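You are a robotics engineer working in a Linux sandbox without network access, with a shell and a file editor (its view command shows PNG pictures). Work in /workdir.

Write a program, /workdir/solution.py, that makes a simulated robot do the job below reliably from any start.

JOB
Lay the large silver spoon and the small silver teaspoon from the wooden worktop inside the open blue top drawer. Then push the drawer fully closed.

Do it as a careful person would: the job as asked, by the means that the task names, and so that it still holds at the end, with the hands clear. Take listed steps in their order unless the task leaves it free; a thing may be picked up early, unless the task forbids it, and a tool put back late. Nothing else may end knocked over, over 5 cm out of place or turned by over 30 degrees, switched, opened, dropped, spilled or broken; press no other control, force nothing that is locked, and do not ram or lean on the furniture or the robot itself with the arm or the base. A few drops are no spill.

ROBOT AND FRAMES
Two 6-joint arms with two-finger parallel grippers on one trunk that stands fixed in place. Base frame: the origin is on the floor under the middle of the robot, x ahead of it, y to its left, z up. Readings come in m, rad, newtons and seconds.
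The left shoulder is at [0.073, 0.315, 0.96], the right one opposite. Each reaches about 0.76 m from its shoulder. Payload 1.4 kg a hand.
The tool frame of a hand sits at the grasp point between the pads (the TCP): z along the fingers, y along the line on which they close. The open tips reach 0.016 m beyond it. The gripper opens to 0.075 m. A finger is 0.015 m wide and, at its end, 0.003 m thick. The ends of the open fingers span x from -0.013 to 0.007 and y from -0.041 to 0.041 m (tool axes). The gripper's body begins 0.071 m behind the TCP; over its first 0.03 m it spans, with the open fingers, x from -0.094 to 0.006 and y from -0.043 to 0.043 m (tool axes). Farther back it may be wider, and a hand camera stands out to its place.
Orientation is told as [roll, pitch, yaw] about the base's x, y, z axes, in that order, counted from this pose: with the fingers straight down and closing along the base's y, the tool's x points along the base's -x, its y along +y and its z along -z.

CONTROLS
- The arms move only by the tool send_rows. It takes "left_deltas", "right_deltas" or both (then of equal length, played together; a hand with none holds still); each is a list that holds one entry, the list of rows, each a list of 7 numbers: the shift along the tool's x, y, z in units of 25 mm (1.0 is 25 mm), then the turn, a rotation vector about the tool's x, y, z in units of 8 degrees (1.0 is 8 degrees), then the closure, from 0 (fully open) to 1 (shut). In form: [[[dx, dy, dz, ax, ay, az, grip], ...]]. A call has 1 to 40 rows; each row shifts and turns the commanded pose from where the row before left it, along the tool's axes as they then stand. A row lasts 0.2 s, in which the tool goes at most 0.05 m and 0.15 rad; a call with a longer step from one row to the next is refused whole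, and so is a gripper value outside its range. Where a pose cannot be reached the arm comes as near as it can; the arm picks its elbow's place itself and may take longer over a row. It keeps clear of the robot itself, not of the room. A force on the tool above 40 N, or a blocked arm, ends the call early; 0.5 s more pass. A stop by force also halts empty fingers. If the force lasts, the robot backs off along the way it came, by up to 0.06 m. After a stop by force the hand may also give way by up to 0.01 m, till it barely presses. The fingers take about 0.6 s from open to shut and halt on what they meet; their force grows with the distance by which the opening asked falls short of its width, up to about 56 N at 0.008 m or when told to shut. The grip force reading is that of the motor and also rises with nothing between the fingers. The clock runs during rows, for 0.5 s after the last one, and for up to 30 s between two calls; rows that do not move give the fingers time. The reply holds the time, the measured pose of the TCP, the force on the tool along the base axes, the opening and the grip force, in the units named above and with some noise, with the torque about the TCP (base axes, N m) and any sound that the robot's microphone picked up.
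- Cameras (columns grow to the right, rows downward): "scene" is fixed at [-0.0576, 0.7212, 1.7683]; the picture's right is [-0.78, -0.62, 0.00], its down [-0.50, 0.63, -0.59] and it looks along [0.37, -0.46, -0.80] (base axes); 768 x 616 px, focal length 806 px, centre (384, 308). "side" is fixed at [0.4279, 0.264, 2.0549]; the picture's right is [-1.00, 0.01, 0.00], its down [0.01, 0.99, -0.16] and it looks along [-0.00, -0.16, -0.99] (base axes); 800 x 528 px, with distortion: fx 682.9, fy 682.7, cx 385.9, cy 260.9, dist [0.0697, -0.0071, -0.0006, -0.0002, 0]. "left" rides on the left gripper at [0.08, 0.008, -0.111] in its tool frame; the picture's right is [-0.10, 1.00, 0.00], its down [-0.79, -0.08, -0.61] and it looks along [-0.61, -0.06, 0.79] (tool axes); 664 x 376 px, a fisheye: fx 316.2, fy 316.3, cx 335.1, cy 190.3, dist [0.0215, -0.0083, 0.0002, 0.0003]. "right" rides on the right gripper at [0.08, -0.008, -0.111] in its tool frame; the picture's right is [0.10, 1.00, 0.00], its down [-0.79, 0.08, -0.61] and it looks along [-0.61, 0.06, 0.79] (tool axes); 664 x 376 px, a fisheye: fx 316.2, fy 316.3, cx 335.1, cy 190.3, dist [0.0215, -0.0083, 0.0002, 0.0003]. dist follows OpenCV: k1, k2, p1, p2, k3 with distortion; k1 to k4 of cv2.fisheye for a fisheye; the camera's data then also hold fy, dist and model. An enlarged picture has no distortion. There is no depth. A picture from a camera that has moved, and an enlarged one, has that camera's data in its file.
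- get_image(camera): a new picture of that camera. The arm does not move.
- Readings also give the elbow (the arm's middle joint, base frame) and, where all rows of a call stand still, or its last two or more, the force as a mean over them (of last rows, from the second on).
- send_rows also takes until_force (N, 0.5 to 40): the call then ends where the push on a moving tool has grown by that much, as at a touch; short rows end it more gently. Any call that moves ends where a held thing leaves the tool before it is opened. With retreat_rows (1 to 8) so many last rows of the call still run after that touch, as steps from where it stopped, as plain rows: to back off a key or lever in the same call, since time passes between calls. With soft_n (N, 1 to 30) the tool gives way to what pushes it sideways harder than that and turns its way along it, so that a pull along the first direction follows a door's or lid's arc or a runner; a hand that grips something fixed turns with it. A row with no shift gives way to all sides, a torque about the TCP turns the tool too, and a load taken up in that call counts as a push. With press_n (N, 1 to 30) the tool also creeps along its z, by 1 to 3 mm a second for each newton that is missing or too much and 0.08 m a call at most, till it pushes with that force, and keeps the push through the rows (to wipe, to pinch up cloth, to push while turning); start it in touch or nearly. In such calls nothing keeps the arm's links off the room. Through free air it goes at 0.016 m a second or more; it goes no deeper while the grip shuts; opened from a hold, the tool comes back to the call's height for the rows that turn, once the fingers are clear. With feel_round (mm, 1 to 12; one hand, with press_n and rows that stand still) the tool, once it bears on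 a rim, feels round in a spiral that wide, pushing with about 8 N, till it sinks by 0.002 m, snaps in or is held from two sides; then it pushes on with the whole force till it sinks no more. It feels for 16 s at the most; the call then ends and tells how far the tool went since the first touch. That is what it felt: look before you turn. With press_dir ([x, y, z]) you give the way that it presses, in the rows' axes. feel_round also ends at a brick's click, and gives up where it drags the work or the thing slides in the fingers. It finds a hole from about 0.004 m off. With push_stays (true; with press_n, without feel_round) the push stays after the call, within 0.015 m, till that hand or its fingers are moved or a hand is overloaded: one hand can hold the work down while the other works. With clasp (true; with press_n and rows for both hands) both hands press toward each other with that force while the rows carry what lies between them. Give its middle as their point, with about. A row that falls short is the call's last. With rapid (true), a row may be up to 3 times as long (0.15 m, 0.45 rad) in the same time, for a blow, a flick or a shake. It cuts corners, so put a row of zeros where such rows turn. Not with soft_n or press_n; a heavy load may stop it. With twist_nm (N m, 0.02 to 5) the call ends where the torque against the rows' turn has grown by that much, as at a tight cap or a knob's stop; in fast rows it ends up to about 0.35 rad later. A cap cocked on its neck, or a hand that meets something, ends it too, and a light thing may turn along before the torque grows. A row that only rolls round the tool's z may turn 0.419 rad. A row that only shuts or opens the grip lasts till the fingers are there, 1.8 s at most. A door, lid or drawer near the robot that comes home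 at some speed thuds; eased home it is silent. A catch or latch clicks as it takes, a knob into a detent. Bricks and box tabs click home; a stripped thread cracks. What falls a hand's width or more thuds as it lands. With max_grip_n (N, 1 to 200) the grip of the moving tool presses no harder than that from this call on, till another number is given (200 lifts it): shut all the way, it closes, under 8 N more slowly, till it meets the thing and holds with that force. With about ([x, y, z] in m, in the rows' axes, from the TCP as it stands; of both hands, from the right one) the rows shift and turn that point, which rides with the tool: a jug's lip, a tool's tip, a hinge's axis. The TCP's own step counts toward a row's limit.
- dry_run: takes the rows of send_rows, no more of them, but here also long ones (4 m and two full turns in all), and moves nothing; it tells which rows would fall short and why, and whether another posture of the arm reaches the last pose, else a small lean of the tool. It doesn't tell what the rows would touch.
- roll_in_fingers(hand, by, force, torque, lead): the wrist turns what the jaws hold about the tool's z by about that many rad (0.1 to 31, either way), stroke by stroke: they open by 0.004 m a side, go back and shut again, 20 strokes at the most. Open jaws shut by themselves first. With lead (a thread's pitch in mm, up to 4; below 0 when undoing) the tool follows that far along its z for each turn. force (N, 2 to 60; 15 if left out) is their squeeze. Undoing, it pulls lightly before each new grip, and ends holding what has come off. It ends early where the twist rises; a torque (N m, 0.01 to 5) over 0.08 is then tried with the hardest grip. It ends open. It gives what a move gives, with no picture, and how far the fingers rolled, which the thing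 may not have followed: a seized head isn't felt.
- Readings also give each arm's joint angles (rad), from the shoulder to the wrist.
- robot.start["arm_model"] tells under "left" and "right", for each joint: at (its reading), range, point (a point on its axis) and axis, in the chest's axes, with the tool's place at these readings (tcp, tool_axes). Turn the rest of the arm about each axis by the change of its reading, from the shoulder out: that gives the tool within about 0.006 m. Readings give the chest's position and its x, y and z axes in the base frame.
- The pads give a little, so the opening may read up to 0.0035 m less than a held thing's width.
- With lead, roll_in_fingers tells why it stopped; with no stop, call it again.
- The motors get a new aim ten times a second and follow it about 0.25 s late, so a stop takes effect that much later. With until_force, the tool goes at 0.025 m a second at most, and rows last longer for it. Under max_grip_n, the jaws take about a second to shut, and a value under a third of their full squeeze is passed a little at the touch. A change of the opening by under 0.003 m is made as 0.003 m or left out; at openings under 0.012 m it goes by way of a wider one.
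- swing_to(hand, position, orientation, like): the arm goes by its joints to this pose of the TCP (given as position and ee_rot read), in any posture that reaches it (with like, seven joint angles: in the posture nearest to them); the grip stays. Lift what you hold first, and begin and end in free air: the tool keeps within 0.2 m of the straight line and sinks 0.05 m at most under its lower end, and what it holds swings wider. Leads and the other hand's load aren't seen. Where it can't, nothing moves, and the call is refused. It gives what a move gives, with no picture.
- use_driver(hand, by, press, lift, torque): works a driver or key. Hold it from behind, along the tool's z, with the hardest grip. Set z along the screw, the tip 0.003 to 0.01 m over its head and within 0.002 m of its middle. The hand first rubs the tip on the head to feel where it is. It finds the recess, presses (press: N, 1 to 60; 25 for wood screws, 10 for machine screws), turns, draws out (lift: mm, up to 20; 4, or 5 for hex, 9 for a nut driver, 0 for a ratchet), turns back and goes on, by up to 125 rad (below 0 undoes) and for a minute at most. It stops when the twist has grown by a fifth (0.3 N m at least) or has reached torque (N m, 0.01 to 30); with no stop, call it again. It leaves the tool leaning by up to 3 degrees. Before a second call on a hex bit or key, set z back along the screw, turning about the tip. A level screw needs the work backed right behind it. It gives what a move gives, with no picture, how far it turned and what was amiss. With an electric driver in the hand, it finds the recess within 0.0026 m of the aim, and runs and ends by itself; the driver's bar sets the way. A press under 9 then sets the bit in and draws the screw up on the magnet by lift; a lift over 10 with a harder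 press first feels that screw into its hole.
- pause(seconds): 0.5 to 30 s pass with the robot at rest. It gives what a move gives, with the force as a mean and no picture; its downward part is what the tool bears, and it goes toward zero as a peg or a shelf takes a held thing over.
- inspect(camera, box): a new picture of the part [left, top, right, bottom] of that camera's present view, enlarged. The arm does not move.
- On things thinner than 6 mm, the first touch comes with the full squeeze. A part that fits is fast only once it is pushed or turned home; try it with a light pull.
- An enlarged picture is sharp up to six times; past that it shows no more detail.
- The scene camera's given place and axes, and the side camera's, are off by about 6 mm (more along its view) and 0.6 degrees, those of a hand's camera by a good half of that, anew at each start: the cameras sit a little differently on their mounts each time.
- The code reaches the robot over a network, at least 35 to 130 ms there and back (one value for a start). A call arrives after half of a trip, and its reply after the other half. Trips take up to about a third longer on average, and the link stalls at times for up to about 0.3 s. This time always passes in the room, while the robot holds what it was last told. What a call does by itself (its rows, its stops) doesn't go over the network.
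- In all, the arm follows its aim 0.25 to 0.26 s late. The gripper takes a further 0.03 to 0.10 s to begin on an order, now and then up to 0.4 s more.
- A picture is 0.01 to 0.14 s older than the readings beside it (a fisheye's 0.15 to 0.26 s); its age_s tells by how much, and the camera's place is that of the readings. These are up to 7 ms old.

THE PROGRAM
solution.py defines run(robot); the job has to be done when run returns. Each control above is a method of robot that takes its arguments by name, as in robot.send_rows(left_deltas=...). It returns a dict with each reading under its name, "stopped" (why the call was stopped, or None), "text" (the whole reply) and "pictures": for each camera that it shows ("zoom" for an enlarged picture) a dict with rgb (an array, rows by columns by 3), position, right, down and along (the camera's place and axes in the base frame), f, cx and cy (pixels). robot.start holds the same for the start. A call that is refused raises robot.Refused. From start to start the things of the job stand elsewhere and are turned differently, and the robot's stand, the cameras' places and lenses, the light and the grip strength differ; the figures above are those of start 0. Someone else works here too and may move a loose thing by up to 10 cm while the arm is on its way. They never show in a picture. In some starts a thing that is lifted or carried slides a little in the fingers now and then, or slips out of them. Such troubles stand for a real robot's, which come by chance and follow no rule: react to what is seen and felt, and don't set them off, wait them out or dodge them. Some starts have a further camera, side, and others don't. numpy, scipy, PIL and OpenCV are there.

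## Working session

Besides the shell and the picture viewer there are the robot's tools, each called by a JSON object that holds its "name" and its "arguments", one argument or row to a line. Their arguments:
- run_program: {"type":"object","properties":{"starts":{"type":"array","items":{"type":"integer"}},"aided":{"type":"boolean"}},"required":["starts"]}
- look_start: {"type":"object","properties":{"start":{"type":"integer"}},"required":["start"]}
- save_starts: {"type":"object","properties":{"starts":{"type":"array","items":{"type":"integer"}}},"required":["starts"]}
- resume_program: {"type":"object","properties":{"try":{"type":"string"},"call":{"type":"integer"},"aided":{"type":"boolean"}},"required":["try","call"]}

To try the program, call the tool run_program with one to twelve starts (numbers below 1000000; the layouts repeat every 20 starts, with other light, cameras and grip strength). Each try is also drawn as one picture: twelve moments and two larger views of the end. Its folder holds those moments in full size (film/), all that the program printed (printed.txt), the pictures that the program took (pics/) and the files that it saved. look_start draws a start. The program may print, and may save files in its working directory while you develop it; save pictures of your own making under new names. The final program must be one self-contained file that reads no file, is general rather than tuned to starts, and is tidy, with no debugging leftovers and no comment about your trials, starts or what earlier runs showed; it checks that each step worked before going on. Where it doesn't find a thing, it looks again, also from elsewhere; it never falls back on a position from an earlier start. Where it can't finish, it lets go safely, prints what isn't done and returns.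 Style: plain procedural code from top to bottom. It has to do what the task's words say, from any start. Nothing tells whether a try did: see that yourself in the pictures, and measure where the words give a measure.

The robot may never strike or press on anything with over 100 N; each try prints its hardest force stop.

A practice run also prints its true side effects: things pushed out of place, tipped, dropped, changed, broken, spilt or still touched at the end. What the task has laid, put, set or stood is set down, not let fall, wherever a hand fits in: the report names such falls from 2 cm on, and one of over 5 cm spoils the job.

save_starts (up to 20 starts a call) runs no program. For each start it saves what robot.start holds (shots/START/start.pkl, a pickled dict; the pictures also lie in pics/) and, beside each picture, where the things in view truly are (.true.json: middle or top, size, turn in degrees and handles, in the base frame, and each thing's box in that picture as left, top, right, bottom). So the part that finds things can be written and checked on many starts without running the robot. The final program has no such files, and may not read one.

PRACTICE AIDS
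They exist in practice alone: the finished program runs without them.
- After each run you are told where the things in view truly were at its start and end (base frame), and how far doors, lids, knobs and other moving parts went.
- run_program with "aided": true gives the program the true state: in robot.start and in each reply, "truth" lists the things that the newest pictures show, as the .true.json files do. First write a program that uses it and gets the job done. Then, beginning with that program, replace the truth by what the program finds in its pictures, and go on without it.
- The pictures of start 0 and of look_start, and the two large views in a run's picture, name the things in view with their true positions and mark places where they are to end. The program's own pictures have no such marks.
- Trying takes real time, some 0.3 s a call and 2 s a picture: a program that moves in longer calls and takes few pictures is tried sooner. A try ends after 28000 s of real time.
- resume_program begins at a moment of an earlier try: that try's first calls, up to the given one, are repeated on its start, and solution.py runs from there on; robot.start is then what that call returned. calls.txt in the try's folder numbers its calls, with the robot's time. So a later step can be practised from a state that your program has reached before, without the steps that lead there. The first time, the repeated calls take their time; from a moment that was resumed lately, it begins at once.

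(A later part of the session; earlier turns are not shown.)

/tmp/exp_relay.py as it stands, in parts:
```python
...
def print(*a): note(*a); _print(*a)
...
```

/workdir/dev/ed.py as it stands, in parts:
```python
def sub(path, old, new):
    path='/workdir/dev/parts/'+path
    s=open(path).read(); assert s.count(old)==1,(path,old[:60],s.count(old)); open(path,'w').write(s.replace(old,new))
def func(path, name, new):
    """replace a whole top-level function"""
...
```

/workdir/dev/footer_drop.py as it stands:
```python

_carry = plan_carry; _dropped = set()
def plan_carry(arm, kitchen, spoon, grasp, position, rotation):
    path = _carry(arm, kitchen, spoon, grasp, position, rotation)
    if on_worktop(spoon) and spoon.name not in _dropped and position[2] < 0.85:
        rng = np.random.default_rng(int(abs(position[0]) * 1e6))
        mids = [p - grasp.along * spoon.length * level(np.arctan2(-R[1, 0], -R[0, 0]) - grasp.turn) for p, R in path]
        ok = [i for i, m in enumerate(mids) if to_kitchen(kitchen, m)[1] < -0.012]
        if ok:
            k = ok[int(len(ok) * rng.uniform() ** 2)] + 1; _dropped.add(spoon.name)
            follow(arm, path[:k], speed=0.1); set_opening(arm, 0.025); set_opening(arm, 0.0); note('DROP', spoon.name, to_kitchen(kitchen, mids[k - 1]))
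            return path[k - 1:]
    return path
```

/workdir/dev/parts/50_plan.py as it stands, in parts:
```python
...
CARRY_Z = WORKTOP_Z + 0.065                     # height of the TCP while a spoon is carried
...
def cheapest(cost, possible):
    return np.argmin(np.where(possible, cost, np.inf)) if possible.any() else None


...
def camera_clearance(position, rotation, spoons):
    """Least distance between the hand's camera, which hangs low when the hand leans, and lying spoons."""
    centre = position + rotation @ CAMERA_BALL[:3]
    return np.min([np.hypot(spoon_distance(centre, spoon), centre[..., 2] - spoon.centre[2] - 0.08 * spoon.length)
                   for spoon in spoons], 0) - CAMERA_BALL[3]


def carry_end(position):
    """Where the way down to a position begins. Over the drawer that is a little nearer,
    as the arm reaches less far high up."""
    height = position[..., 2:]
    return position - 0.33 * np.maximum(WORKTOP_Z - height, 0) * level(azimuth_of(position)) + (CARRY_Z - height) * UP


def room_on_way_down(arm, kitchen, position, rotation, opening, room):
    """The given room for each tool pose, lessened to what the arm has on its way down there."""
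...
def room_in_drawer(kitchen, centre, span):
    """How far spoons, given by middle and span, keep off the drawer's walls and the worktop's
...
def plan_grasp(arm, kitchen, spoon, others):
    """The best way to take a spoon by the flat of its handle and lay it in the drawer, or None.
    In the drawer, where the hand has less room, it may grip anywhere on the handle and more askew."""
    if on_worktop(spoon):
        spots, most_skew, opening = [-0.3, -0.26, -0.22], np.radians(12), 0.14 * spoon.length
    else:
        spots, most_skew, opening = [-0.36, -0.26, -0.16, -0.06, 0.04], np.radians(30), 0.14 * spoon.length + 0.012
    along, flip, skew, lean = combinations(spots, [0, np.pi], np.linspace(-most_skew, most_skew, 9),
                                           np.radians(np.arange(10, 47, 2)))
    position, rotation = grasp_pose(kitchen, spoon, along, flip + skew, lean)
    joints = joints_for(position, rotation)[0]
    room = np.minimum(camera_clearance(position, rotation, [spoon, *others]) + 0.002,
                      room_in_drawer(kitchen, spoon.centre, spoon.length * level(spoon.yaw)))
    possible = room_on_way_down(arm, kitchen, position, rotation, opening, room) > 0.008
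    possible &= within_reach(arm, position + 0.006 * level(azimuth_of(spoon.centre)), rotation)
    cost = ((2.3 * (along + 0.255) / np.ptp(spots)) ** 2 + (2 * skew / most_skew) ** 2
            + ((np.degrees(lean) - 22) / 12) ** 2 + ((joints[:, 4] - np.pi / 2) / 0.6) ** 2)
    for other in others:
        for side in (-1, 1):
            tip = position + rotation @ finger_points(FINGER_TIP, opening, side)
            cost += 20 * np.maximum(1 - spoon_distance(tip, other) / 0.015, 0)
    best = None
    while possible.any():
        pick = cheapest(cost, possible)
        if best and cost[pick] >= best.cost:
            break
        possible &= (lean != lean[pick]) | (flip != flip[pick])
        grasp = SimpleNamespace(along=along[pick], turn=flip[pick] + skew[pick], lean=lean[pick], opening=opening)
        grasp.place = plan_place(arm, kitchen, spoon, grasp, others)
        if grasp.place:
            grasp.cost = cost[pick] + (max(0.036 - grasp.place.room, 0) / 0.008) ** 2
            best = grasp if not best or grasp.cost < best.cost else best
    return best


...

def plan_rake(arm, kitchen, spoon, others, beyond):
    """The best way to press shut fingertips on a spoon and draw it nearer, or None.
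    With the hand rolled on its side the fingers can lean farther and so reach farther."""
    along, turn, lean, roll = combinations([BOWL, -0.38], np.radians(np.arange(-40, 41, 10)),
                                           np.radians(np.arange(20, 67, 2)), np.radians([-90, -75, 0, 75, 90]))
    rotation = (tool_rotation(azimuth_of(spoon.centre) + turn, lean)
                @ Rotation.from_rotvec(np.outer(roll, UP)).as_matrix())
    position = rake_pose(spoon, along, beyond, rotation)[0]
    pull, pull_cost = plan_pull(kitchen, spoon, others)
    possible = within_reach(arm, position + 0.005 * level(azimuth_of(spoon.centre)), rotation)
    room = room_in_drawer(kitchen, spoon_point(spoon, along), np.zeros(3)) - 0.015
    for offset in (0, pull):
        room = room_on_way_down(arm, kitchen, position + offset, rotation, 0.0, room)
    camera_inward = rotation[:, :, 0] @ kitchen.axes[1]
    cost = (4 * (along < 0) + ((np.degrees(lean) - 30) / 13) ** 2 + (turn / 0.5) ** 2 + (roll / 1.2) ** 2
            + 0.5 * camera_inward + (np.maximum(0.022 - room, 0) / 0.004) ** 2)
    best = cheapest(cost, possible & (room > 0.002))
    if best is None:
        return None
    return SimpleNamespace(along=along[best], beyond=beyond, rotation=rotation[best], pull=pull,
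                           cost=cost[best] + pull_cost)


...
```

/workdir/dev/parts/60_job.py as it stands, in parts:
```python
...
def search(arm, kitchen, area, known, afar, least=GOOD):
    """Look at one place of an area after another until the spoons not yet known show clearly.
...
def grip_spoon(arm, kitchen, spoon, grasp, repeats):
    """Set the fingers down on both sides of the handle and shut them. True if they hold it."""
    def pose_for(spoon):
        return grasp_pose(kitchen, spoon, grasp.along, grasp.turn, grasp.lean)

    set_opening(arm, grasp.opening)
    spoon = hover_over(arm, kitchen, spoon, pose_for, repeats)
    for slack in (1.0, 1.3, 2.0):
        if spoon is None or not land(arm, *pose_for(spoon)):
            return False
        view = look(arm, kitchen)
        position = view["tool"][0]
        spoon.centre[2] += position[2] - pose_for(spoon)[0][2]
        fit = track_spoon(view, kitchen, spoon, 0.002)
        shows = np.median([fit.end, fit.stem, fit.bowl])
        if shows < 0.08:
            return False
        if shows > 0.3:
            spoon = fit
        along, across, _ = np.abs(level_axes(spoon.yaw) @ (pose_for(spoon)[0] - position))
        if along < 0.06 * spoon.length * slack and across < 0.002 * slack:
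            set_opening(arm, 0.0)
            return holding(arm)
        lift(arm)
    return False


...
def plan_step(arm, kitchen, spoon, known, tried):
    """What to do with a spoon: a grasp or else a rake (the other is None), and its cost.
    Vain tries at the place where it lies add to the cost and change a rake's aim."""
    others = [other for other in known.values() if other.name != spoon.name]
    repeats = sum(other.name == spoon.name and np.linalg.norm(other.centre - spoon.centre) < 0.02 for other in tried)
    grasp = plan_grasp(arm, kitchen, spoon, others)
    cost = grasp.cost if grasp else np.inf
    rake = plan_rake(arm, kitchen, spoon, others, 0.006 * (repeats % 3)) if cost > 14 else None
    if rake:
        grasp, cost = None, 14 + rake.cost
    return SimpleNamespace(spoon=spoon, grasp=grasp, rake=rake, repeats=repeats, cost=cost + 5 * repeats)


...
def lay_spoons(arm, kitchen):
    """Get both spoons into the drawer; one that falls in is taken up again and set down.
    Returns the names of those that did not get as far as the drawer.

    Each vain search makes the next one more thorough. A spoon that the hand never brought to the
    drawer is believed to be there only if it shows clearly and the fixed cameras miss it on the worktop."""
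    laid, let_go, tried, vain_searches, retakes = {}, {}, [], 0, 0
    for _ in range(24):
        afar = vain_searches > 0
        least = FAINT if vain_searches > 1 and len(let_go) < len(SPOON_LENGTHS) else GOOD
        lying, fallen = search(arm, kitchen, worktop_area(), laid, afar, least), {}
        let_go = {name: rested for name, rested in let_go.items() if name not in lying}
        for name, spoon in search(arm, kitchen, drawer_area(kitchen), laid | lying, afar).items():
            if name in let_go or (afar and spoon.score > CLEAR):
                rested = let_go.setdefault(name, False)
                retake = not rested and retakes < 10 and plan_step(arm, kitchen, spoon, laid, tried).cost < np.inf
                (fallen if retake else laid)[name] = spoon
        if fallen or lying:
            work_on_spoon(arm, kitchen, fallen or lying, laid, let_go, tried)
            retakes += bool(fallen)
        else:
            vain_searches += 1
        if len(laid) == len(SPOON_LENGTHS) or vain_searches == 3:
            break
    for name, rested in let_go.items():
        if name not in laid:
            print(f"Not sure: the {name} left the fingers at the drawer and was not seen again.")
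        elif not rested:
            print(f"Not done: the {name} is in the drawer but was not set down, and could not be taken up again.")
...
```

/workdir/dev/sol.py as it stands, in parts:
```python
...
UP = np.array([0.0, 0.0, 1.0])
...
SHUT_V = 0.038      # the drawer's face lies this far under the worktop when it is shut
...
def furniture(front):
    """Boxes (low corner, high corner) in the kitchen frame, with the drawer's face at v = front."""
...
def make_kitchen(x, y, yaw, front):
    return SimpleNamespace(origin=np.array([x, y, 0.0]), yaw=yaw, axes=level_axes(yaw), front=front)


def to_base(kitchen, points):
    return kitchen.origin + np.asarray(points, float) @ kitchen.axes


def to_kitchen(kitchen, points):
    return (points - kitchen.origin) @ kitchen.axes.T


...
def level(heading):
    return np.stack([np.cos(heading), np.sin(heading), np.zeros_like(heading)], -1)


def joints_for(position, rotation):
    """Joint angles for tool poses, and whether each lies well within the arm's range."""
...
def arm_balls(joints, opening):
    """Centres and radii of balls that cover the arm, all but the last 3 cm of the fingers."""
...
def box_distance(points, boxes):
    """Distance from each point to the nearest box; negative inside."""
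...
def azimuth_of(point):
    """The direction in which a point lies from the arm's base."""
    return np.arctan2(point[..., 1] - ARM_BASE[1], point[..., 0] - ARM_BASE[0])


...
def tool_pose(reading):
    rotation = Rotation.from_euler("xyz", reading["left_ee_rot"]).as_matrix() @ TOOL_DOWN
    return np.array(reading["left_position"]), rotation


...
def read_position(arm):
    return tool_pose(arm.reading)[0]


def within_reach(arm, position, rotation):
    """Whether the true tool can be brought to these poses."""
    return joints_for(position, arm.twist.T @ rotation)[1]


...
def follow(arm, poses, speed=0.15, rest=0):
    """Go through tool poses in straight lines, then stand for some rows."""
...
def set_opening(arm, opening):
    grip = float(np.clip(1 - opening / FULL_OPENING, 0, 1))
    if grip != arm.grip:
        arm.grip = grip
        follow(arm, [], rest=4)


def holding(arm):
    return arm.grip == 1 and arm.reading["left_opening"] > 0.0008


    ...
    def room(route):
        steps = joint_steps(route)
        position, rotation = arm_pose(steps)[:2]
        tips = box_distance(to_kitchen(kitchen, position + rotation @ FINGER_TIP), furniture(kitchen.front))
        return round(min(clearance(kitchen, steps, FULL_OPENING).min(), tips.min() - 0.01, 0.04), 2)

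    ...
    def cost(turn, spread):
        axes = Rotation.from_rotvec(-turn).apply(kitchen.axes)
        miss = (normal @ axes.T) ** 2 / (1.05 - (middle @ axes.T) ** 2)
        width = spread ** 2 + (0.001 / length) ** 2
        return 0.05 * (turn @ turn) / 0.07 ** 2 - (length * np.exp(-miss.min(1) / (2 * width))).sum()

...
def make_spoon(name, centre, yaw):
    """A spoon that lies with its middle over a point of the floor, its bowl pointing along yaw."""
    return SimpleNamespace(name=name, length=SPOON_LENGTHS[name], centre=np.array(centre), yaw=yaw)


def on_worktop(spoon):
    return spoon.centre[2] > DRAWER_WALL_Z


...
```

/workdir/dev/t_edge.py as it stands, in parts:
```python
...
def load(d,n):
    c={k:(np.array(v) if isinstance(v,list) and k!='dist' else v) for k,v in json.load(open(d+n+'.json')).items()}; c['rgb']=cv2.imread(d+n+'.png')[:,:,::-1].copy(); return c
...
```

```bash
cd /workdir && python3 - <<'EOF'
import glob,re
for f in sorted(glob.glob('runs/031_*/trace.txt')):
    if '444' in f or '451' in f: continue
    plan=None; tr=[]; out=[]
    for l in open(f):
        if l.startswith('PLAN'): plan=l; tr=[]
        if l.startswith('TRACK'): tr.append(l)
        if l.startswith('EVENT') and tr and plan:
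            m=re.search(r'TRACK \w+ (\w+) k\[([^\]]*)\]',tr[0]); nm=m[1]; z=int(m[2].split()[2])
            if z>850: continue
            p=re.sub(r' room.* y',' ->y',plan.strip()[5:]).replace('cost ','c')
            st=re.search(nm+r' k\[[^\]]*\] y-?\d+ t\d+',l)
            w=l.split()
            if w[1]=='set_down': print('        set',w[2],w[3],st and st[0])
            elif w[1]!='push_home': print(f[14:17],p,'|',w[1][:4],w[2],w[3],st and st[0],'|',' '.join(re.search(r's\d\.\d\d',t)[0]+t[6] for t in tr))
EOF
```

```text
440 teaspoon c0.2 rep 0 grasp a-0.26 t180 l20 ->y180.0 | grip True o0.0069 tea k[-127  -65  768] y164 t170 | s0.61h s0.66t s0.64t
        set True o0.0069 tea k[-53 -91 768] y181 t165
440 spoon c9.9 rep 0 grasp a-0.36 t210 l46 ->y150.0 | grip False o0.0000 spo k[-103  -64  768] y184 t4 | s0.07h s0.19t s0.29t
440 spoon c34.1 rep 1 rake a0.33 l20 pull [-0.   -0.06] | rake None o0.0000 spo k[ -94 -113  769] y177 t17 | s0.07h
440 spoon c1.5 rep 0 grasp a-0.26 t165 l22 ->y195.0 | grip True o0.0021 spo k[-100 -111  774] y166 t91 | s0.14h s0.07h s0.13t s0.33t
        set True o0.0015 spo k[-111  -77  768] y143 t4
441 teaspoon c23.0 rep 0 rake a-0.38 l20 pull [-0.  -0.1] | rake None o0.0000 tea k[ -98 -104  767] y9 t0 | s0.43h
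441 teaspoon c0.1 rep 0 grasp a-0.26 t0 l18 ->y0.0 | grip True o0.0069 tea k[-104 -109  767] y11 t1 | s0.77h s0.64t
        set True o0.0069 tea k[-43 -95 767] y358 t2
441 spoon c4.1 rep 0 grasp a-0.16 t195 l42 ->y165.0 | grip True o0.0019 spo k[-100  -58  774] y198 t88 | s0.28h s0.18t s0.18t s0.18t
        set True o0.0019 spo k[ -51 -155  778] y171 t87
442 teaspoon c25.8 rep 0 rake a0.33 l30 pull [ 0.02 -0.1 ] | rake None o0.0000 tea k[-108 -114  767] y181 t18 | s0.07h
442 teaspoon c0.0 rep 0 grasp a-0.26 t180 l22 ->y180.0 | grip True o0.0013 tea k[-107 -109  772] y194 t91 | s0.23h s0.56t
        set True o0.0013 tea k[-99 -97 770] y189 t96
442 spoon c32.6 rep 0 rake a0.33 l20 pull [-0.04 -0.04] | rake None o0.0000 spo k[-114 -111  769] y192 t12 | s0.08h
442 spoon c0.0 rep 0 grasp a-0.26 t180 l22 ->y190.0 | grip True o0.0095 spo k[-140 -109  768] y192 t14 | s0.08h s0.07t
        set False o0.0000 spo k[-148 -110  768] y189 t7
442 spoon c12.9 rep 1 grasp a-0.26 t172 l22 ->y187.5 | grip True o0.0101 spo k[-147 -104  768] y183 t1 | s0.08h s0.11t
        set True o0.0101 spo k[-105 -167  768] y181 t1
443 teaspoon c8.1 rep 0 grasp a-0.26 t30 l46 ->y330.0 | grip False o0.0308 tea k[-41 -44 766] y2 t178 | s0.22h s0.04t
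443 teaspoon c11.3 rep 1 grasp a-0.26 t22 l46 ->y337.5 | grip True o0.0020 tea k[-39 -34 771] y21 t86 | s0.17h s0.28t s0.13t
        set True o0.0017 tea k[ -4 -86 772] y351 t86
443 spoon c0.3 rep 0 grasp a-0.16 t180 l22 ->y180.0 | grip True o0.0087 spo k[-127  -73  769] y188 t18 | s0.26h s0.23t
        set True o0.0087 spo k[-104 -149  769] y186 t19
446 spoon c0.1 rep 0 grasp a-0.26 t180 l22 ->y180.0 | grip True o0.0017 spo k[-84 -96 774] y167 t89 | s0.08h s0.08h s0.17t s0.27t
        set True o0.0017 spo k[-55 -94 774] y189 t90
446 teaspoon c0.6 rep 0 grasp a-0.26 t-7 l16 ->y7.5 | grip True o0.0017 tea k[-102  -88  770] y350 t95 | s0.33h s0.37h s0.27t s0.32t s0.43t
        set True o0.0017 tea k[   9 -153  770] y10 t92
449 spoon c21.7 rep 0 rake a0.33 l56 pull [-0.04 -0.08] | rake None o0.0000 spo k[-62 -39 769] y6 t17 | s0.61h
449 spoon c11.3 rep 1 grasp a-0.06 t22 l42 ->y337.5 | grip False o0.0000 spo k[-63 -39 768] y8 t0 | s0.43h s0.52t s0.58t s0.11t
449 spoon c16.6 rep 2 grasp a-0.16 t22 l46 ->y337.5 | grip True o0.0019 spo k[-64 -19 775] y23 t87 | s0.74h s0.56t s0.59t s0.63t
        set True o0.0019 spo k[ -5 -83 775] y354 t87
449 teaspoon c12.4 rep 0 grasp a-0.16 t202 l28 ->y137.5 | grip True o0.0016 tea k[-118  -76  772] y164 t87 | s0.55h s0.54t
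        set True o0.0016 tea k[ -98 -133  772] y151 t87
452 teaspoon c21.4 rep 0 rake a0.33 l26 pull [ 0.02 -0.1 ] | rake None o0.0000 tea k[-101 -119  768] y180 t18 | s0.07h
452 teaspoon c0.3 rep 0 grasp a-0.26 t180 l28 ->y190.0 | grip True o0.0064 tea k[-111 -124  767] y181 t18 | s0.37h s0.26t
        set True o0.0013 tea k[ -97 -165  770] y200 t92
452 spoon c18.5 rep 0 rake a0.33 l24 pull [ 0.02 -0.08] | rake None o0.0000 spo k[ -99 -105  769] y188 t17 | s0.42h
452 spoon c0.6 rep 0 grasp a-0.16 t180 l28 ->y200.0 | grip True o0.0019 spo k[-100  -97  775] y196 t94 | s0.36h s0.22t
        set True o0.0019 spo k[ -90 -102  775] y209 t92
457 teaspoon c0.5 rep 0 grasp a-0.26 t172 l28 ->y227.5 | grip True o0.0067 tea k[-118 -197  767] y194 t8 | s0.47h s0.51t
        set True o0.0067 tea k[-122 -143  768] y221 t9
457 spoon c5.8 rep 0 grasp a-0.06 t7 l46 ->y12.5 | grip False o0.0381 spo k[-60 -68 768] y349 t0 | s0.48h s0.23t s0.23t s0.28t
457 spoon c10.8 rep 1 grasp a-0.06 t7 l46 ->y12.5 | grip False o0.0381 spo k[-60 -68 768] y349 t0 | s0.48h s0.21t s0.28t s0.24t
457 spoon c15.8 rep 2 grasp a-0.06 t7 l46 ->y12.5 | grip False o0.0381 spo k[-60 -68 768] y349 t0 | s0.50h s0.17t s0.21t s0.25t
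457 spoon c22.1 rep 3 grasp a-0.06 t7 l46 ->y12.5 | grip True o0.0074 spo k[-58 -64 769] y352 t20 | s0.49h s0.26t s0.25t s0.23t
        set True o0.0070 spo k[  15 -140  770] y14 t21
```

```bash
cd /workdir/dev && python3 - <<'EOF'
from ed import sub, func
f='50_plan.py'
sub(f,'''        spots, most_skew, opening = [-0.3, -0.26, -0.22], np.radians(12), 0.14 * spoon.length
    else:
        spots, most_skew, opening = [-0.36, -0.26, -0.16, -0.06, 0.04], np.radians(30), 0.14 * spoon.length + 0.012
''','''        spots, most_skew, play = [-0.3, -0.26, -0.22], np.radians(12), 0.0
    else:
        spots, most_skew, play = [-0.36, -0.26, -0.16, -0.06, 0.04], np.radians(30), 0.003
    opening = 0.14 * spoon.length + 4 * play
''')
sub(f,'''        grasp = SimpleNamespace(along=along[pick], turn=flip[pick] + skew[pick], lean=lean[pick], opening=opening)
''','''        grasp = SimpleNamespace(along=along[pick], turn=flip[pick] + skew[pick], lean=lean[pick],
                                opening=opening, play=play)
''')
sub(f,'''def plan_rake(arm, kitchen, spoon, others, beyond):
    """The best way to press shut fingertips on a spoon and draw it nearer, or None.
    With the hand rolled on its side the fingers can lean farther and so reach farther."""
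''','''def plan_rake(arm, kitchen, spoon, others, repeats):
    """The best way to press shut fingertips on a spoon and draw it nearer, or None.

    With the hand rolled on its side the fingers can lean farther and so reach farther.
    Repeated rakes take bowl and handle in turn, and land a little beyond them."""
    beyond, handle_cost = 0.005 * (repeats % 3), -12 if repeats % 2 else 4
''')
sub(f,'''    cost = (4 * (along < 0) + ((np.degrees(lean) - 30) / 13) ** 2 + (turn / 0.5) ** 2 + (roll / 1.2) ** 2
            + 0.5 * camera_inward + (np.maximum(0.022 - room, 0) / 0.004) ** 2)
    best = cheapest(cost, possible & (room > 0.002))
''','''    cost = (((np.degrees(lean) - 30) / 13) ** 2 + (turn / 0.5) ** 2 + (roll / 1.2) ** 2
            + 0.5 * camera_inward + (np.maximum(0.022 - room, 0) / 0.004) ** 2)
    best = cheapest(cost + handle_cost * (along < 0), possible & (room > 0.002))
''')
sub(f,"cost=cost[best] + pull_cost)","cost=cost[best] + 4 * (along[best] < 0) + pull_cost)")
f='60_job.py'
sub(f,"plan_rake(arm, kitchen, spoon, others, 0.006 * (repeats % 3))","plan_rake(arm, kitchen, spoon, others, repeats)")
sub(f,"Vain tries at the place where it lies add to the cost and change a rake's aim.","Earlier attempts at the place where it lies add to the cost.")
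func(f,'lift','''
def lift(arm, all_the_way=True):
    """Take the hand straight up off the floor, and on to carrying height if all_the_way."""
    position = np.append(arm.position[:2], min(read_position(arm)[2], CARRY_Z - 0.05))
    stops = [position + 0.05 * UP, carry_end(position)] if all_the_way else [position + 0.05 * UP]
    return follow(arm, [(stop, arm.rotation) for stop in stops], speed=0.08, rest=1)
''')
sub(f,'''and across < 0.002 * slack:
            set_opening(arm, 0.0)
            return holding(arm)
        lift(arm)
''','''and across < 0.002 * slack + grasp.play:
            set_opening(arm, 0.0)
            return holding(arm)
        lift(arm, all_the_way=False)
''')
sub(f,"laid, let_go, tried, vain_searches, retakes = {}, {}, [], 0, 0","laid, let_go, tried, vain_searches = {}, {}, [], 0")
sub(f,'''                retake = not rested and retakes < 10 and plan_step''','''                retakes = sum(other.name == name and not on_worktop(other) for other in tried)
                retake = not rested and retakes < 8 and plan_step''')
sub(f,"            retakes += bool(fallen)\n","")
sub(f,"for _ in range(24):\n        afar","for _ in range(30):\n        afar")
EOF
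sh build.sh && cat footer_drop.py >> ../solution.py && awk 'length>120' sol.py; python3 -c "
import ast;ast.parse(open('/workdir/solution.py').read())"; sed -n '/^def lay_spoons/,/^# ---/p' sol.py | head -32
```

```text
def lay_spoons(arm, kitchen):
    """Get both spoons into the drawer; one that falls in is taken up again and set down.
    Returns the names of those that did not get as far as the drawer.

    Each vain search makes the next one more thorough. A spoon that the hand never brought to the
    drawer is believed to be there only if it shows clearly and the fixed cameras miss it on the worktop."""
    laid, let_go, tried, vain_searches = {}, {}, [], 0
    for _ in range(30):
        afar = vain_searches > 0
        least = FAINT if vain_searches > 1 and len(let_go) < len(SPOON_LENGTHS) else GOOD
        lying, fallen = search(arm, kitchen, worktop_area(), laid, afar, least), {}
        let_go = {name: rested for name, rested in let_go.items() if name not in lying}
        for name, spoon in search(arm, kitchen, drawer_area(kitchen), laid | lying, afar).items():
            if name in let_go or (afar and spoon.score > CLEAR):
                rested = let_go.setdefault(name, False)
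                retakes = sum(other.name == name and not on_worktop(other) for other in tried)
                retake = not rested and retakes < 8 and plan_step(arm, kitchen, spoon, laid, tried).cost < np.inf
                (fallen if retake else laid)[name] = spoon
        if fallen or lying:
            work_on_spoon(arm, kitchen, fallen or lying, laid, let_go, tried)
        else:
            vain_searches += 1
        if len(laid) == len(SPOON_LENGTHS) or vain_searches == 3:
            break
    for name, rested in let_go.items():
        if name not in laid:
            print(f"Not sure: the {name} left the fingers at the drawer and was not seen again.")
        elif not rested:
            print(f"Not done: the {name} is in the drawer but was not set down, and could not be taken up again.")
        else:
            print(f"The {name} lies in the drawer.")
    return [name for name in SPOON_LENGTHS if name not in let_go]
```

{"name": "run_program", "arguments": {
  "starts": [444,451,453,455,458,450],
  "aided": true
}}

```text
start 444: the program ran to its end; ended at 326 s after 172 calls; force stops 0; side effects: snack spoon was dropped, not set down; teaspoon was dropped, not set down; picture: runs/032_start444/film.png
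truly, at the start (base frame, m): spoon middle [0.576, 0.387, 0.919], turned -63.0 degrees; top shake counter drawer inside top [0.64, 0.168, 0.76], turned -45.0 degrees; teaspoon middle [0.553, 0.277, 0.917], turned 135.0 degrees; top shake counter drawer middle [0.593, 0.121, 0.778], slid to 0.32 (shut 0.0, open 0.475); gym towel middle [0.543, -0.324, 1.132], its own corners [[0.639, -0.222, 1.019], [0.444, -0.405, 1.032], [0.455, -0.423, 1.026], [0.645, -0.238, 1.037]], 12% lying open; shaker cup middle [0.622, 0.622, 0.985], turned 135.0 degrees
truly, at the end (base frame, m): spoon middle [0.739, 0.315, 0.768], turned -52.0 degrees; teaspoon middle [0.749, 0.398, 0.767], turned 117.0 degrees; top shake counter drawer middle [0.819, 0.347, 0.778], slid to 0.0 (shut 0.0, open 0.475); gym towel middle [0.543, -0.324, 1.132], its own corners [[0.639, -0.222, 1.019], [0.444, -0.405, 1.032], [0.455, -0.423, 1.026], [0.645, -0.238, 1.037]], 12% lying open
truly, parts that move: top shake counter drawer slides from 0 (shut) to 475 (open) mm: 320 at the start, 0 to 320.1 on the way, 0 at the end; shake mixer power switch slides from 0 (shut) to 16 (open) mm: 0 at the start, 0 to 0 on the way, 0 at the end; second shake counter drawer slides from 0 (shut) to 475 (open) mm: 0 at the start, 0 to 0 on the way, 0 at the end; third shake counter drawer slides from 0 (shut) to 475 (open) mm: 0 at the start, 0 to 0 on the way, 0 at the end
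The teaspoon lies in the drawer.
The spoon lies in the drawer.
The drawer is shut.
grip+ set_- grip+ set_+ grip+ set_- grip+ set_+ push+ calls 172 t 325.8

start 451: the program ran to its end; ended at 518 s after 242 calls; force stops 0; side effects: teaspoon was dropped, not set down; snack spoon was dropped, not set down; picture: runs/032_start451/film.png
truly, at the start (base frame, m): spoon middle [0.665, 0.199, 0.919], turned -42.0 degrees; top shake counter drawer inside top [0.71, -0.044, 0.76], turned -45.0 degrees; teaspoon middle [0.623, 0.065, 0.917], turned 135.0 degrees; top shake counter drawer middle [0.663, -0.091, 0.778], slid to 0.32 (shut 0.0, open 0.475); gym towel middle [0.614, -0.536, 1.132], its own corners [[0.709, -0.434, 1.019], [0.515, -0.617, 1.032], [0.526, -0.635, 1.026], [0.716, -0.45, 1.037]], 12% lying open; shaker cup middle [0.693, 0.41, 0.985], turned 135.0 degrees
truly, at the end (base frame, m): spoon middle [0.798, 0.203, 0.768], turned -48.0 degrees; teaspoon middle [0.805, 0.304, 0.767], turned 136.0 degrees; top shake counter drawer middle [0.89, 0.135, 0.778], slid to -0.0 (shut 0.0, open 0.475); gym towel middle [0.614, -0.536, 1.132], its own corners [[0.709, -0.434, 1.019], [0.515, -0.617, 1.032], [0.526, -0.635, 1.026], [0.716, -0.45, 1.037]], 12% lying open
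truly, parts that move: top shake counter drawer slides from 0 (shut) to 475 (open) mm: 320 at the start, 0 to 320.2 on the way, -0 at the end; shake mixer power switch slides from 0 (shut) to 16 (open) mm: 0 at the start, 0 to 0 on the way, 0 at the end; shake mixer cup holder turns from 0 (shut) to 360 (open) degrees: -0 at the start, -0 to -0 on the way, -0 at the end; second shake counter drawer slides from 0 (shut) to 475 (open) mm: 0 at the start, 0 to 0 on the way, 0 at the end; third shake counter drawer slides from 0 (shut) to 475 (open) mm: 0 at the start, 0 to 0 on the way, 0 at the end
The spoon lies in the drawer.
Not done: the teaspoon is in the drawer but was not set down, and could not be taken up again.
The drawer is shut.
grip- grip+ set_- grip+ set_- grip- grip- grip+ set_+ rake grip+ set_- push+ calls 242 t 518.3

start 453: the program ran to its end; ended at 493 s after 246 calls; force stops 0; side effects: snack spoon was dropped, not set down; teaspoon was dropped, not set down; picture: runs/032_start453/film.png
truly, at the start (base frame, m): spoon middle [0.636, 0.313, 0.919], turned -50.0 degrees; top shake counter drawer inside top [0.64, 0.168, 0.76], turned -45.0 degrees; teaspoon middle [0.667, 0.368, 0.917], turned 138.0 degrees; top shake counter drawer middle [0.593, 0.121, 0.778], slid to 0.32 (shut 0.0, open 0.475); gym towel middle [0.543, -0.324, 1.132], its own corners [[0.639, -0.222, 1.019], [0.444, -0.405, 1.032], [0.455, -0.423, 1.026], [0.645, -0.238, 1.037]], 12% lying open; whey tablet middle [0.74, 0.384, 0.922], turned -175.0 degrees; whey tablet middle [0.73, 0.423, 0.922], turned 135.0 degrees; whey tablet dish middle [0.746, 0.407, 0.917], turned 135.0 degrees; whey tablet middle [0.768, 0.413, 0.922], turned -125.0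 degrees; shaker cup middle [0.622, 0.622, 0.985], turned 135.0 degrees; shaker cup middle [0.707, 0.566, 0.985], turned 135.0 degrees; shaker lid middle [0.622, 0.622, 1.077], turned 135.0 degrees; shaker lid middle [0.707, 0.566, 1.077], turned 135.0 degrees
truly, at the end (base frame, m): spoon middle [0.783, 0.348, 0.768], turned -57.0 degrees; teaspoon middle [0.707, 0.353, 0.768], turned 126.0 degrees; top shake counter drawer middle [0.819, 0.347, 0.778], slid to -0.0 (shut 0.0, open 0.475); gym towel middle [0.543, -0.324, 1.132], its own corners [[0.639, -0.222, 1.019], [0.444, -0.405, 1.032], [0.455, -0.423, 1.026], [0.645, -0.238, 1.037]], 12% lying open
truly, parts that move: top shake counter drawer slides from 0 (shut) to 475 (open) mm: 320 at the start, 0 to 320 on the way, -0 at the end; shake mixer power switch slides from 0 (shut) to 16 (open) mm: 0 at the start, 0 to 0 on the way, 0 at the end; second shake counter drawer slides from 0 (shut) to 475 (open) mm: 0 at the start, 0 to 0 on the way, 0 at the end; third shake counter drawer slides from 0 (shut) to 475 (open) mm: 0 at the start, 0 to 0 on the way, 0 at the end; shake mixer cup holder turns from 0 (shut) to 360 (open) degrees: -0 at the start, -0 to -0 on the way, -0 at the end
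The spoon lies in the drawer.
The teaspoon lies in the drawer.
The drawer is shut.
grip+ set_- rake rake grip+ set_+ rake grip+ set_- grip+ set_+ push+ calls 246 t 493.3

start 455: the program ran to its end; ended at 584 s after 251 calls; force stops 0; side effects: teaspoon was dropped, not set down; snack spoon was dropped, not set down; picture: runs/032_start455/film.png
truly, at the start (base frame, m): spoon middle [0.65, 0.194, 0.919], turned -45.0 degrees; top shake counter drawer inside top [0.71, 0.027, 0.76], turned -45.0 degrees; teaspoon middle [0.623, 0.136, 0.917], turned 135.0 degrees; top shake counter drawer middle [0.663, -0.02, 0.778], slid to 0.32 (shut 0.0, open 0.475); gym towel middle [0.614, -0.465, 1.132], its own corners [[0.709, -0.363, 1.019], [0.515, -0.546, 1.032], [0.526, -0.564, 1.026], [0.716, -0.38, 1.037]], 12% lying open; shaker cup middle [0.693, 0.481, 0.985], turned 135.0 degrees
truly, at the end (base frame, m): spoon middle [0.807, 0.183, 0.768], turned -48.0 degrees; teaspoon middle [0.846, 0.403, 0.765], turned 114.0 degrees; top shake counter drawer middle [0.89, 0.206, 0.778], slid to -0.0 (shut 0.0, open 0.475); gym towel middle [0.614, -0.465, 1.132], its own corners [[0.709, -0.363, 1.019], [0.515, -0.546, 1.032], [0.526, -0.564, 1.026], [0.716, -0.38, 1.037]], 12% lying open
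truly, parts that move: top shake counter drawer slides from 0 (shut) to 475 (open) mm: 320 at the start, 0 to 320 on the way, -0 at the end; shake mixer power switch slides from 0 (shut) to 16 (open) mm: 0 at the start, 0 to 0 on the way, 0 at the end; second shake counter drawer slides from 0 (shut) to 475 (open) mm: 0 at the start, 0 to 0 on the way, 0 at the end; third shake counter drawer slides from 0 (shut) to 475 (open) mm: 0 at the start, 0 to 0 on the way, 0 at the end
The spoon lies in the drawer.
Not sure: the teaspoon left the fingers at the drawer and was not seen again.
The drawer is shut.
grip+ set_- grip- grip+ set_+ rake grip+ set_- push+ calls 251 t 584.4

start 458: the program ran to its end; ended at 307 s after 161 calls; force stops 0; side effects: teaspoon was dropped, not set down; snack spoon was dropped, not set down; picture: runs/032_start458/film.png
truly, at the start (base frame, m): spoon middle [0.571, 0.373, 0.919], turned -27.0 degrees; top shake counter drawer inside top [0.64, 0.168, 0.76], turned -45.0 degrees; teaspoon middle [0.553, 0.277, 0.917], turned 135.0 degrees; top shake counter drawer middle [0.593, 0.121, 0.778], slid to 0.32 (shut 0.0, open 0.475); gym towel middle [0.543, -0.324, 1.132], its own corners [[0.639, -0.222, 1.019], [0.444, -0.405, 1.032], [0.455, -0.423, 1.026], [0.645, -0.238, 1.037]], 12% lying open; shaker cup middle [0.622, 0.622, 0.985], turned 135.0 degrees
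truly, at the end (base frame, m): spoon middle [0.773, 0.358, 0.768], turned -63.0 degrees; teaspoon middle [0.707, 0.373, 0.767], turned 119.0 degrees; top shake counter drawer middle [0.819, 0.347, 0.778], slid to 0.0 (shut 0.0, open 0.475); gym towel middle [0.543, -0.324, 1.132], its own corners [[0.639, -0.222, 1.019], [0.444, -0.405, 1.032], [0.455, -0.423, 1.026], [0.645, -0.238, 1.037]], 12% lying open
truly, parts that move: top shake counter drawer slides from 0 (shut) to 475 (open) mm: 320 at the start, 0 to 320 on the way, 0 at the end; shake mixer power switch slides from 0 (shut) to 16 (open) mm: 0 at the start, 0 to 0 on the way, 0 at the end; third shake counter drawer slides from 0 (shut) to 475 (open) mm: 0 at the start, 0 to 0 on the way, 0 at the end; second shake counter drawer slides from 0 (shut) to 475 (open) mm: 0 at the start, 0 to 0 on the way, 0 at the end
The spoon lies in the drawer.
The teaspoon lies in the drawer.
The drawer is shut.
grip+ set_- grip+ set_+ grip+ set_- grip+ set_+ push+ calls 161 t 307.4

start 450: the program ran to its end; ended at 496 s after 244 calls; force stops 1, the hardest at 40 N; side effects: snack spoon was dropped, not set down; teaspoon was dropped, not set down; picture: runs/032_start450/film.png
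truly, at the start (base frame, m): spoon middle [0.669, 0.328, 0.919], turned -52.0 degrees; top shake counter drawer inside top [0.64, 0.168, 0.76], turned -45.0 degrees; teaspoon middle [0.53, 0.326, 0.917], turned -68.0 degrees; top shake counter drawer middle [0.593, 0.121, 0.778], slid to 0.32 (shut 0.0, open 0.475); gym towel middle [0.543, -0.324, 1.132], its own corners [[0.639, -0.222, 1.019], [0.444, -0.405, 1.032], [0.455, -0.423, 1.026], [0.645, -0.238, 1.037]], 12% lying open; whey tablet middle [0.74, 0.384, 0.922], turned -175.0 degrees; whey tablet middle [0.73, 0.423, 0.922], turned 135.0 degrees; whey tablet dish middle [0.746, 0.407, 0.917], turned 135.0 degrees; whey tablet middle [0.768, 0.413, 0.922], turned -125.0 degrees; shaker cup middle [0.622, 0.622, 0.985], turned 135.0 degrees; shaker cup middle [0.707, 0.566, 0.985], turned 135.0 degrees; shaker lid middle [0.622, 0.622, 1.077], turned 135.0 degrees; shaker lid middle [0.707, 0.566, 1.077], turned 135.0 degrees
truly, at the end (base frame, m): spoon middle [0.778, 0.276, 0.768], turned -47.0 degrees; teaspoon middle [0.798, 0.361, 0.767], turned 147.0 degrees; top shake counter drawer middle [0.819, 0.347, 0.778], slid to -0.0 (shut 0.0, open 0.475); gym towel middle [0.543, -0.324, 1.132], its own corners [[0.639, -0.222, 1.019], [0.444, -0.405, 1.032], [0.455, -0.423, 1.026], [0.645, -0.238, 1.037]], 12% lying open
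truly, parts that move: top shake counter drawer slides from 0 (shut) to 475 (open) mm: 320 at the start, 0 to 320.2 on the way, -0 at the end; shake mixer power switch slides from 0 (shut) to 16 (open) mm: 0 at the start, 0 to 0 on the way, 0 at the end; second shake counter drawer slides from 0 (shut) to 475 (open) mm: 0 at the start, 0 to 0 on the way, 0 at the end; third shake counter drawer slides from 0 (shut) to 475 (open) mm: 0 at the start, 0 to 0 on the way, 0 at the end; shake mixer cup holder turns from 0 (shut) to 360 (open) degrees: -0 at the start, -0 to -0 on the way, -0 at the end
The teaspoon lies in the drawer.
The spoon lies in the drawer.
The drawer is shut.
grip+ set_- grip- grip- grip+ set_+ rake grip+ set_- grip+ set_+ push+ calls 244 t 496.3
```

```bash
cd /workdir && n=$(grep -n 'stopped' runs/032_start450/trace.txt | head -1 | cut -d: -f1); sed -n "$((n-22)),$((n+5))p" runs/032_start450/trace.txt | cut -c1-260; for s in 451 455; do echo == $s; grep -E '^(DROP|EVENT|PLAN|FIND drawer .)' runs/032_start$s/trace.txt | tail -7 | cut -c1-170; done
```

```text
FIND top spo k[-105  111  914] y353.3 s0.61(0.59 0.56 0.62) err[-7 -3] 2.2
  #49 travel<fits_in_view<search<lay_spoons t104 p[0.542, 0.3987, 1.0467] lag[-3 -2  5] F[-6.1, -1.4, -4.1] o0.0749 g0 
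  #50 get_image {'camera': 'left'}
   look twist [1.8 1.1 3.4] mount [ 1.2 -1.7 -2.1] spo k[-98 114 919] y351 t0 tea k[-109  -83  765] y221 t155
FIND top spo k[-106  116  914] y352.7 s0.63(0.53 0.64 0.65) err[-8  1] 1.5
  #51 travel<fits_in_view<search<lay_spoons t108 p[0.4038, 0.4712, 1.0619] lag[ 3  0 -1] F[3.8, 2.1, 2.7] o0.0749 g0 
  #52 get_image {'camera': 'left'}
   look twist [1.7 1.8 3.2] mount [ 0.9 -1.5 -2.1] spo k[-98 114 919] y351 t0 tea k[-109  -83  765] y221 t155
FIND top spo k[-108  119  917] y353.7 s0.66(0.66 0.67 0.63) err[-10   4] 2.6
  #53 travel<fits_in_view<search<lay_spoons t114 p[0.4546, 0.1909, 0.9302] lag[ 0 -1  6] F[-0.5, -0.6, 1.7] o0.0749 g0 
  #54 get_image {'camera': 'left'}
   look twist [ 3.5 -1.   3.4] mount [ 1.1 -1.6 -1.9] spo k[-98 114 919] y351 t0 tea k[-109  -83  765] y221 t155
FIND drawer tea k[-116  -83  762] y218.8 s0.49(0.63 0.79 0.32) err[ 5 -4] -2.3
PLAN teaspoon cost 0.6 rep 0 grasp a-0.16 t180 l28 room 0.042 to tea k[-60 -92 760] y180.0
PLAN teaspoon cost 0.6 rep 0 grasp a-0.16 t180 l28 room 0.042 to tea k[-60 -92 760] y180.0
  #55 travel<fits_in_view<work_on_spoon<lay_spoons t119 p[0.4514, 0.1991, 0.9227] lag[-2 -2 -2] F[-4.0, 0.5, -1.7] o0.0749 g0 
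  #56 get_image {'camera': 'left'}
   look twist [3.1 0.5 2.1] mount [ 0.9 -1.6 -1.8] spo k[-98 114 919] y351 t0 tea k[-109  -83  765] y221 t155
FIND drawer tea k[-116  -83  761] y219.1 s0.49(0.68 0.77 0.32) err[ 5 -4] -2.1
PLAN teaspoon cost 0.6 rep 0 grasp a-0.16 t180 l28 room 0.042 to tea k[-60 -92 760] y180.0
  #57 set_opening<grip_spoon<g<work_on_spoon t124 p[0.4508, 0.2, 0.9225] lag[-2 -2 -2] F[0.1, -1.2, 0.0] o0.0310 g0 
  #58 travel<hover_over<grip_spoon<g t125 p[0.495, 0.203, 0.9704] lag[-2 -1 -5] F[4.8, -0.8, -0.2] o0.0310 g0 
  #59 settle_at<hover_over<grip_spoon<g t128 p[0.5372, 0.1932, 0.8259] lag[-2 -2 18] F[0.1, 0.0, 0.3] o0.0310 g0 stops so far: 1, the hardest at 40 N stopped in row 10 (left hand): the force on the tool passed its limit at 40 N (the readings are from after the
EVENT grip_spoon False o0.0310 spo k[-98 114 919] y351 t0 tea k[-109  -83  765] y221 t155
  #60 lift<work_on_spoon<lay_spoons t131 p[0.5098, 0.1999, 0.9663] lag[ 0  1 -9] F[-0.1, -1.6, -3.0] o0.0310 g0 stops so far: 1, the hardest at 40 N
  #61 set_opening<fits_in_view<search<lay_spoons t132 p[0.5098, 0.1999, 0.9666] lag[ 0  1 -8] F[0.2, -0.8, -2.7] o0.0746 g0 stops so far: 1, the hardest at 40 N
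  #62 travel<fits_in_view<search<lay_spoons t135 p[0.5251, 0.3178, 1.0529] lag[-1 -3  4] F[-6.1, -0.7, -4.0] o0.0746 g0 stops so far: 1, the hardest at 40 N
  #63 get_image {'camera': 'left'}
== 451
PLAN teaspoon cost 2.1 rep 0 grasp a-0.26 t180 l38 room 0.036 to tea k[-100 -165  760] y170.0
EVENT grip_spoon True o0.0067 spo k[-111 -101  768] y357 t14 tea k[-285   68  917] y186 t15
DROP teaspoon [-0.1907 -0.0355  0.9751]
EVENT set_down False o0.0000 spo k[-111 -101  768] y357 t14 tea k[-177  -27  767] y181 t13
FIND drawer spo k[-114 -103  763] y358.8 s0.69(0.86 0.77 0.56) err[-3 -2] 2.0 | tea k[-182  -32  769] y182.8 s0.53(0.72 0.60 0.41) err[5 5] 2.0
PLAN teaspoon cost inf rep 0 None
EVENT push_home True o0.0000 spo k[-110  225  768] y357 t14 tea k[-177  301  767] y181 t18
== 455
FIND drawer spo k[ -38 -166  767] y357.8 s0.53(0.60 0.42 0.52) err[4 4] 0.6
FIND drawer spo k[ -50 -167  769] y355.0 s0.53(0.70 0.47 0.46) err[-9  2] -2.1
FIND drawer spo k[ -47 -169  763] y355.3 s0.66(0.77 0.67 0.59) err[-5  0] -1.9
FIND drawer spo k[ -49 -169  766] y354.9 s0.49(0.65 0.60 0.37) err[-7  0] -2.2
FIND drawer spo k[ -41 -165  767] y355.0 s0.61(0.75 0.60 0.52) err[1 4] -2.2
FIND drawer spo k[ -45 -170  766] y353.8 s0.53(0.66 0.45 0.48) err[-3 -1] -3.4
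EVENT push_home True o0.0000 spo k[-42 160 768] y357 t14 tea k[-171  343  765] y159 t150
```

```bash
cd /workdir && n=$(grep -n 'stopped' runs/031_start444/trace.txt | head -1 | cut -d: -f1); sed -n "$((n-6)),$((n+1))p" runs/031_start444/trace.txt | cut -c1-330; grep KITCHEN runs/031_start444/trace.txt runs/032_start450/trace.txt | cut -c1-120
```

```text
  #381 shift<lower_to_touch<land<grip_spoon t842 p[0.4719, 0.2467, 0.7747] lag[-3  3 11] F[0.7, 0.4, 3.6] o0.0309 g0 
  #382 shift<lower_to_touch<land<grip_spoon t843 p[0.4719, 0.2467, 0.7743] lag[-3  3 20] F[-1.0, 0.4, 8.4] o0.0309 g0 
  #383 get_image {'camera': 'left'}
   look twist [-0.2 -2.3 -0.3] mount [ 2.5  1.3 -3.2] spo k[-177   98  919] y341 t0 tea k[-151  -75  768] y323 t176
TRACK touch tea k[-143  -75  757] y314.3 s0.30(0.48 -0.00 0.34) err[6 5] -9.1 step [-10.4   8.1   0.5] tip [-0.09 -5.91  4.57]
  #384 lift<grip_spoon<g<work_on_spoon t847 p[0.4249, 0.2528, 0.9686] lag[-6  3 -6] F[0.5, 0.0, -2.3] o0.0311 g0 
  #385 settle_at<land<grip_spoon<g t850 p[0.469, 0.2566, 0.8193] lag[-9 -1 23] F[-0.3, -0.8, 0.2] o0.0311 g0 stops so far: 1, the hardest at 40 N stopped in row 11 (left hand): the force on the tool passed its limit at 40 N (the readings are from after the stop); the commanded pose is now the measured one
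EVENT grip_spoon False o0.0311 spo k[-177   98  919] y341 t0 tea k[-151  -75  768] y324 t176
runs/031_start444/trace.txt:KITCHEN 0.215 [0.6471 0.1757] -44.6 front -0.281 err [-0.  8.] 0.4
runs/031_start444/trace.txt:KITCHEN 0.038 [-0.2042  0.6466] 46.3 front -0.378 err [-935. -261.] 91.3
runs/031_start444/trace.txt:KITCHEN 0.121 [0.6338 0.193 ] -44.4 front -0.281 err [-22.  10.] 0.6
runs/032_start450/trace.txt:KITCHEN 0.146 [0.5927 0.2399] -43.1 front -0.284 err [-84.  15.] 1.9
runs/032_start450/trace.txt:KITCHEN 0.041 [0.1934 0.4517] -84.9 front -0.323 err [-516. -118.] -39.9
runs/032_start450/trace.txt:KITCHEN 0.156 [0.661  0.1779] -43.0 front -0.290 err [ 8. 19.] 2.0
runs/032_start450/trace.txt:KITCHEN 0.131 [0.6618 0.1711] -44.5 front -0.166 err [13. 15.] 0.5
runs/032_start450/trace.txt:KITCHEN 0.073 [0.4798 0.0043] -133.4 front -0.428 err [   2. -232.] -88.4
runs/032_start450/trace.txt:KITCHEN 0.098 [0.6613 0.1712] -44.4 front -0.170 err [13. 14.] 0.6
runs/032_start450/trace.txt:KITCHEN 0.150 [0.5927 0.2397] -43.2 front -0.284 err [-84.  14.] 1.8
runs/032_start450/trace.txt:KITCHEN 0.040 [0.1827 0.5852] -84.3 front -0.326 err [-618.  -31.] -39.3
runs/032_start450/trace.txt:KITCHEN 0.162 [0.6626 0.1779] -43.1 front -0.292 err [ 9. 20.] 1.9
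```

```bash
cd /workdir/dev && cat > t_hit.py <<'EOF'
from sol import *
import pickle
for run,n,est in (('032_start450',59,(0.6626,0.1779,-43.1,-0.292)),('031_start444',385,(0.6338,0.193,-44.4,-0.281))):
    L=pickle.load(open('../runs/%s/log.pkl'%run,'rb'))
    e=[l for l in L if l['n']==n][0]; j=np.array(e['r']['left_joint angles']); 
    p,R=tool_pose(e['r']); j=joints_for(p,R)[0]
    T=[t for l in L for t in (l['r'].get('truth') or []) if t['name']=='top shake counter drawer'][0]
    v=-np.array(T['axis']); v/=np.linalg.norm(v); O=np.array(T['handles'][0])+(T['now']-0.006)*v
    K=make_kitchen(O[0],O[1],np.arctan2(-v[0],v[1]),SHUT_V-T['now'])
    for name,k in (('true',K),('est',make_kitchen(est[0],est[1],np.radians(est[2]),est[3]))):
        c,r=arm_balls(j,0.031); ck=to_kitchen(k,c); B=furniture(k.front)
        d=np.array([box_distance(ck,B[i:i+1])-r for i in range(6)]); b,i=np.unravel_index(d.argmin(),d.shape)
        print(run,name,'box',b,'ball',i,'of',len(r),'clear %.3f'%d.min(),ck[i].round(3),r[i],'tcp',to_kitchen(k,p).round(3))
EOF
python3 t_hit.py
```

```text
032_start450 true box 0 ball 7 of 26 clear 0.002 [-0.083 -0.013  0.919] 0.014 tcp [-0.091 -0.058  0.826]
032_start450 est box 0 ball 7 of 26 clear 0.017 [-0.093 -0.03   0.919] 0.014 tcp [-0.102 -0.075  0.826]
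031_start444 true box 0 ball 6 of 26 clear 0.002 [-0.177 -0.016  0.913] 0.014 tcp [-0.184 -0.061  0.819]
031_start444 est box 0 ball 6 of 26 clear 0.011 [-0.156 -0.025  0.913] 0.014 tcp [-0.162 -0.07   0.819]
```

```bash
cd /workdir/dev && python3 - <<'EOF'
from ed import sub, func
f='50_plan.py'
sub(f,'''    room = np.minimum(camera_clearance(position, rotation, [spoon, *others]) + 0.002,
                      room_in_drawer(kitchen, spoon.centre, spoon.length * level(spoon.yaw)))
    possible = room_on_way_down(arm, kitchen, position, rotation, opening, room) > 0.008
    possible &= within_reach(arm, position + 0.006 * level(azimuth_of(spoon.centre)), rotation)
''','''    possible = camera_clearance(position, rotation, [spoon, *others]) > 0.006
    possible &= room_in_drawer(kitchen, spoon.centre, spoon.length * level(spoon.yaw)) > 0.008
    possible &= within_reach(arm, position + 0.006 * level(azimuth_of(spoon.centre)), rotation)
    room = room_on_way_down(arm, kitchen, position, rotation, opening, possible)
    possible = room > 0.008
''')
sub(f,'''((joints[:, 4] - np.pi / 2) / 0.6) ** 2)
    for other in others:
''','''((joints[:, 4] - np.pi / 2) / 0.6) ** 2)
    if not on_worktop(spoon):
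        cost += (np.maximum(0.032 - room, 0) / 0.0045) ** 2
    for other in others:
''')
sub(f,"opening, possible)\n","opening, np.where(possible, np.inf, 0))\n")
EOF
sh build.sh && cat footer_drop.py >> ../solution.py && awk 'length>120' sol.py; cat > t_same.py <<'EOF'
import importlib.util, numpy as np, glob
from types import SimpleNamespace
def load(d):
    src=''.join(open(f).read() for f in sorted(glob.glob(d+'/*.py'))); m={}; exec(src,m); return SimpleNamespace(**m)
A,B=load('parts_ctx6'),load('parts'); rng=np.random.default_rng(1); arm=SimpleNamespace(twist=np.eye(3)); same=n=0
for i in range(40):
    k=B.make_kitchen(*[(0.64,0.168),(0.64,0.027),(0.71,0.027),(0.71,-0.044)][i%4],np.radians(-45),-0.282)
    s=B.make_spoon(['spoon','teaspoon'][i//4%2],B.to_base(k,[rng.uniform(-0.3,-0.05),rng.uniform(0.02,0.14),0.914]),k.yaw+rng.choice([0,np.pi])+rng.normal(0,0.4))
    a,b=A.plan_grasp(arm,k,s,[]),B.plan_grasp(arm,k,s,[]); ra,rb=A.plan_rake(arm,k,s,[]),B.plan_rake(arm,k,s,[],0)
    ok=(a is None)==(b is None) and (a is None or np.allclose([a.along,a.turn,a.lean],[b.along,b.turn,b.lean])) and (ra is None)==(rb is None) and (ra is None or (np.allclose(ra.pull,rb.pull) and np.allclose(ra.rotation,rb.rotation) and abs(ra.cost-rb.cost)<1e-6))
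    same+=ok; n+=1
print('worktop plans unchanged',same,'of',n)
EOF
python3 t_same.py
```

```text
worktop plans unchanged 40 of 40
```

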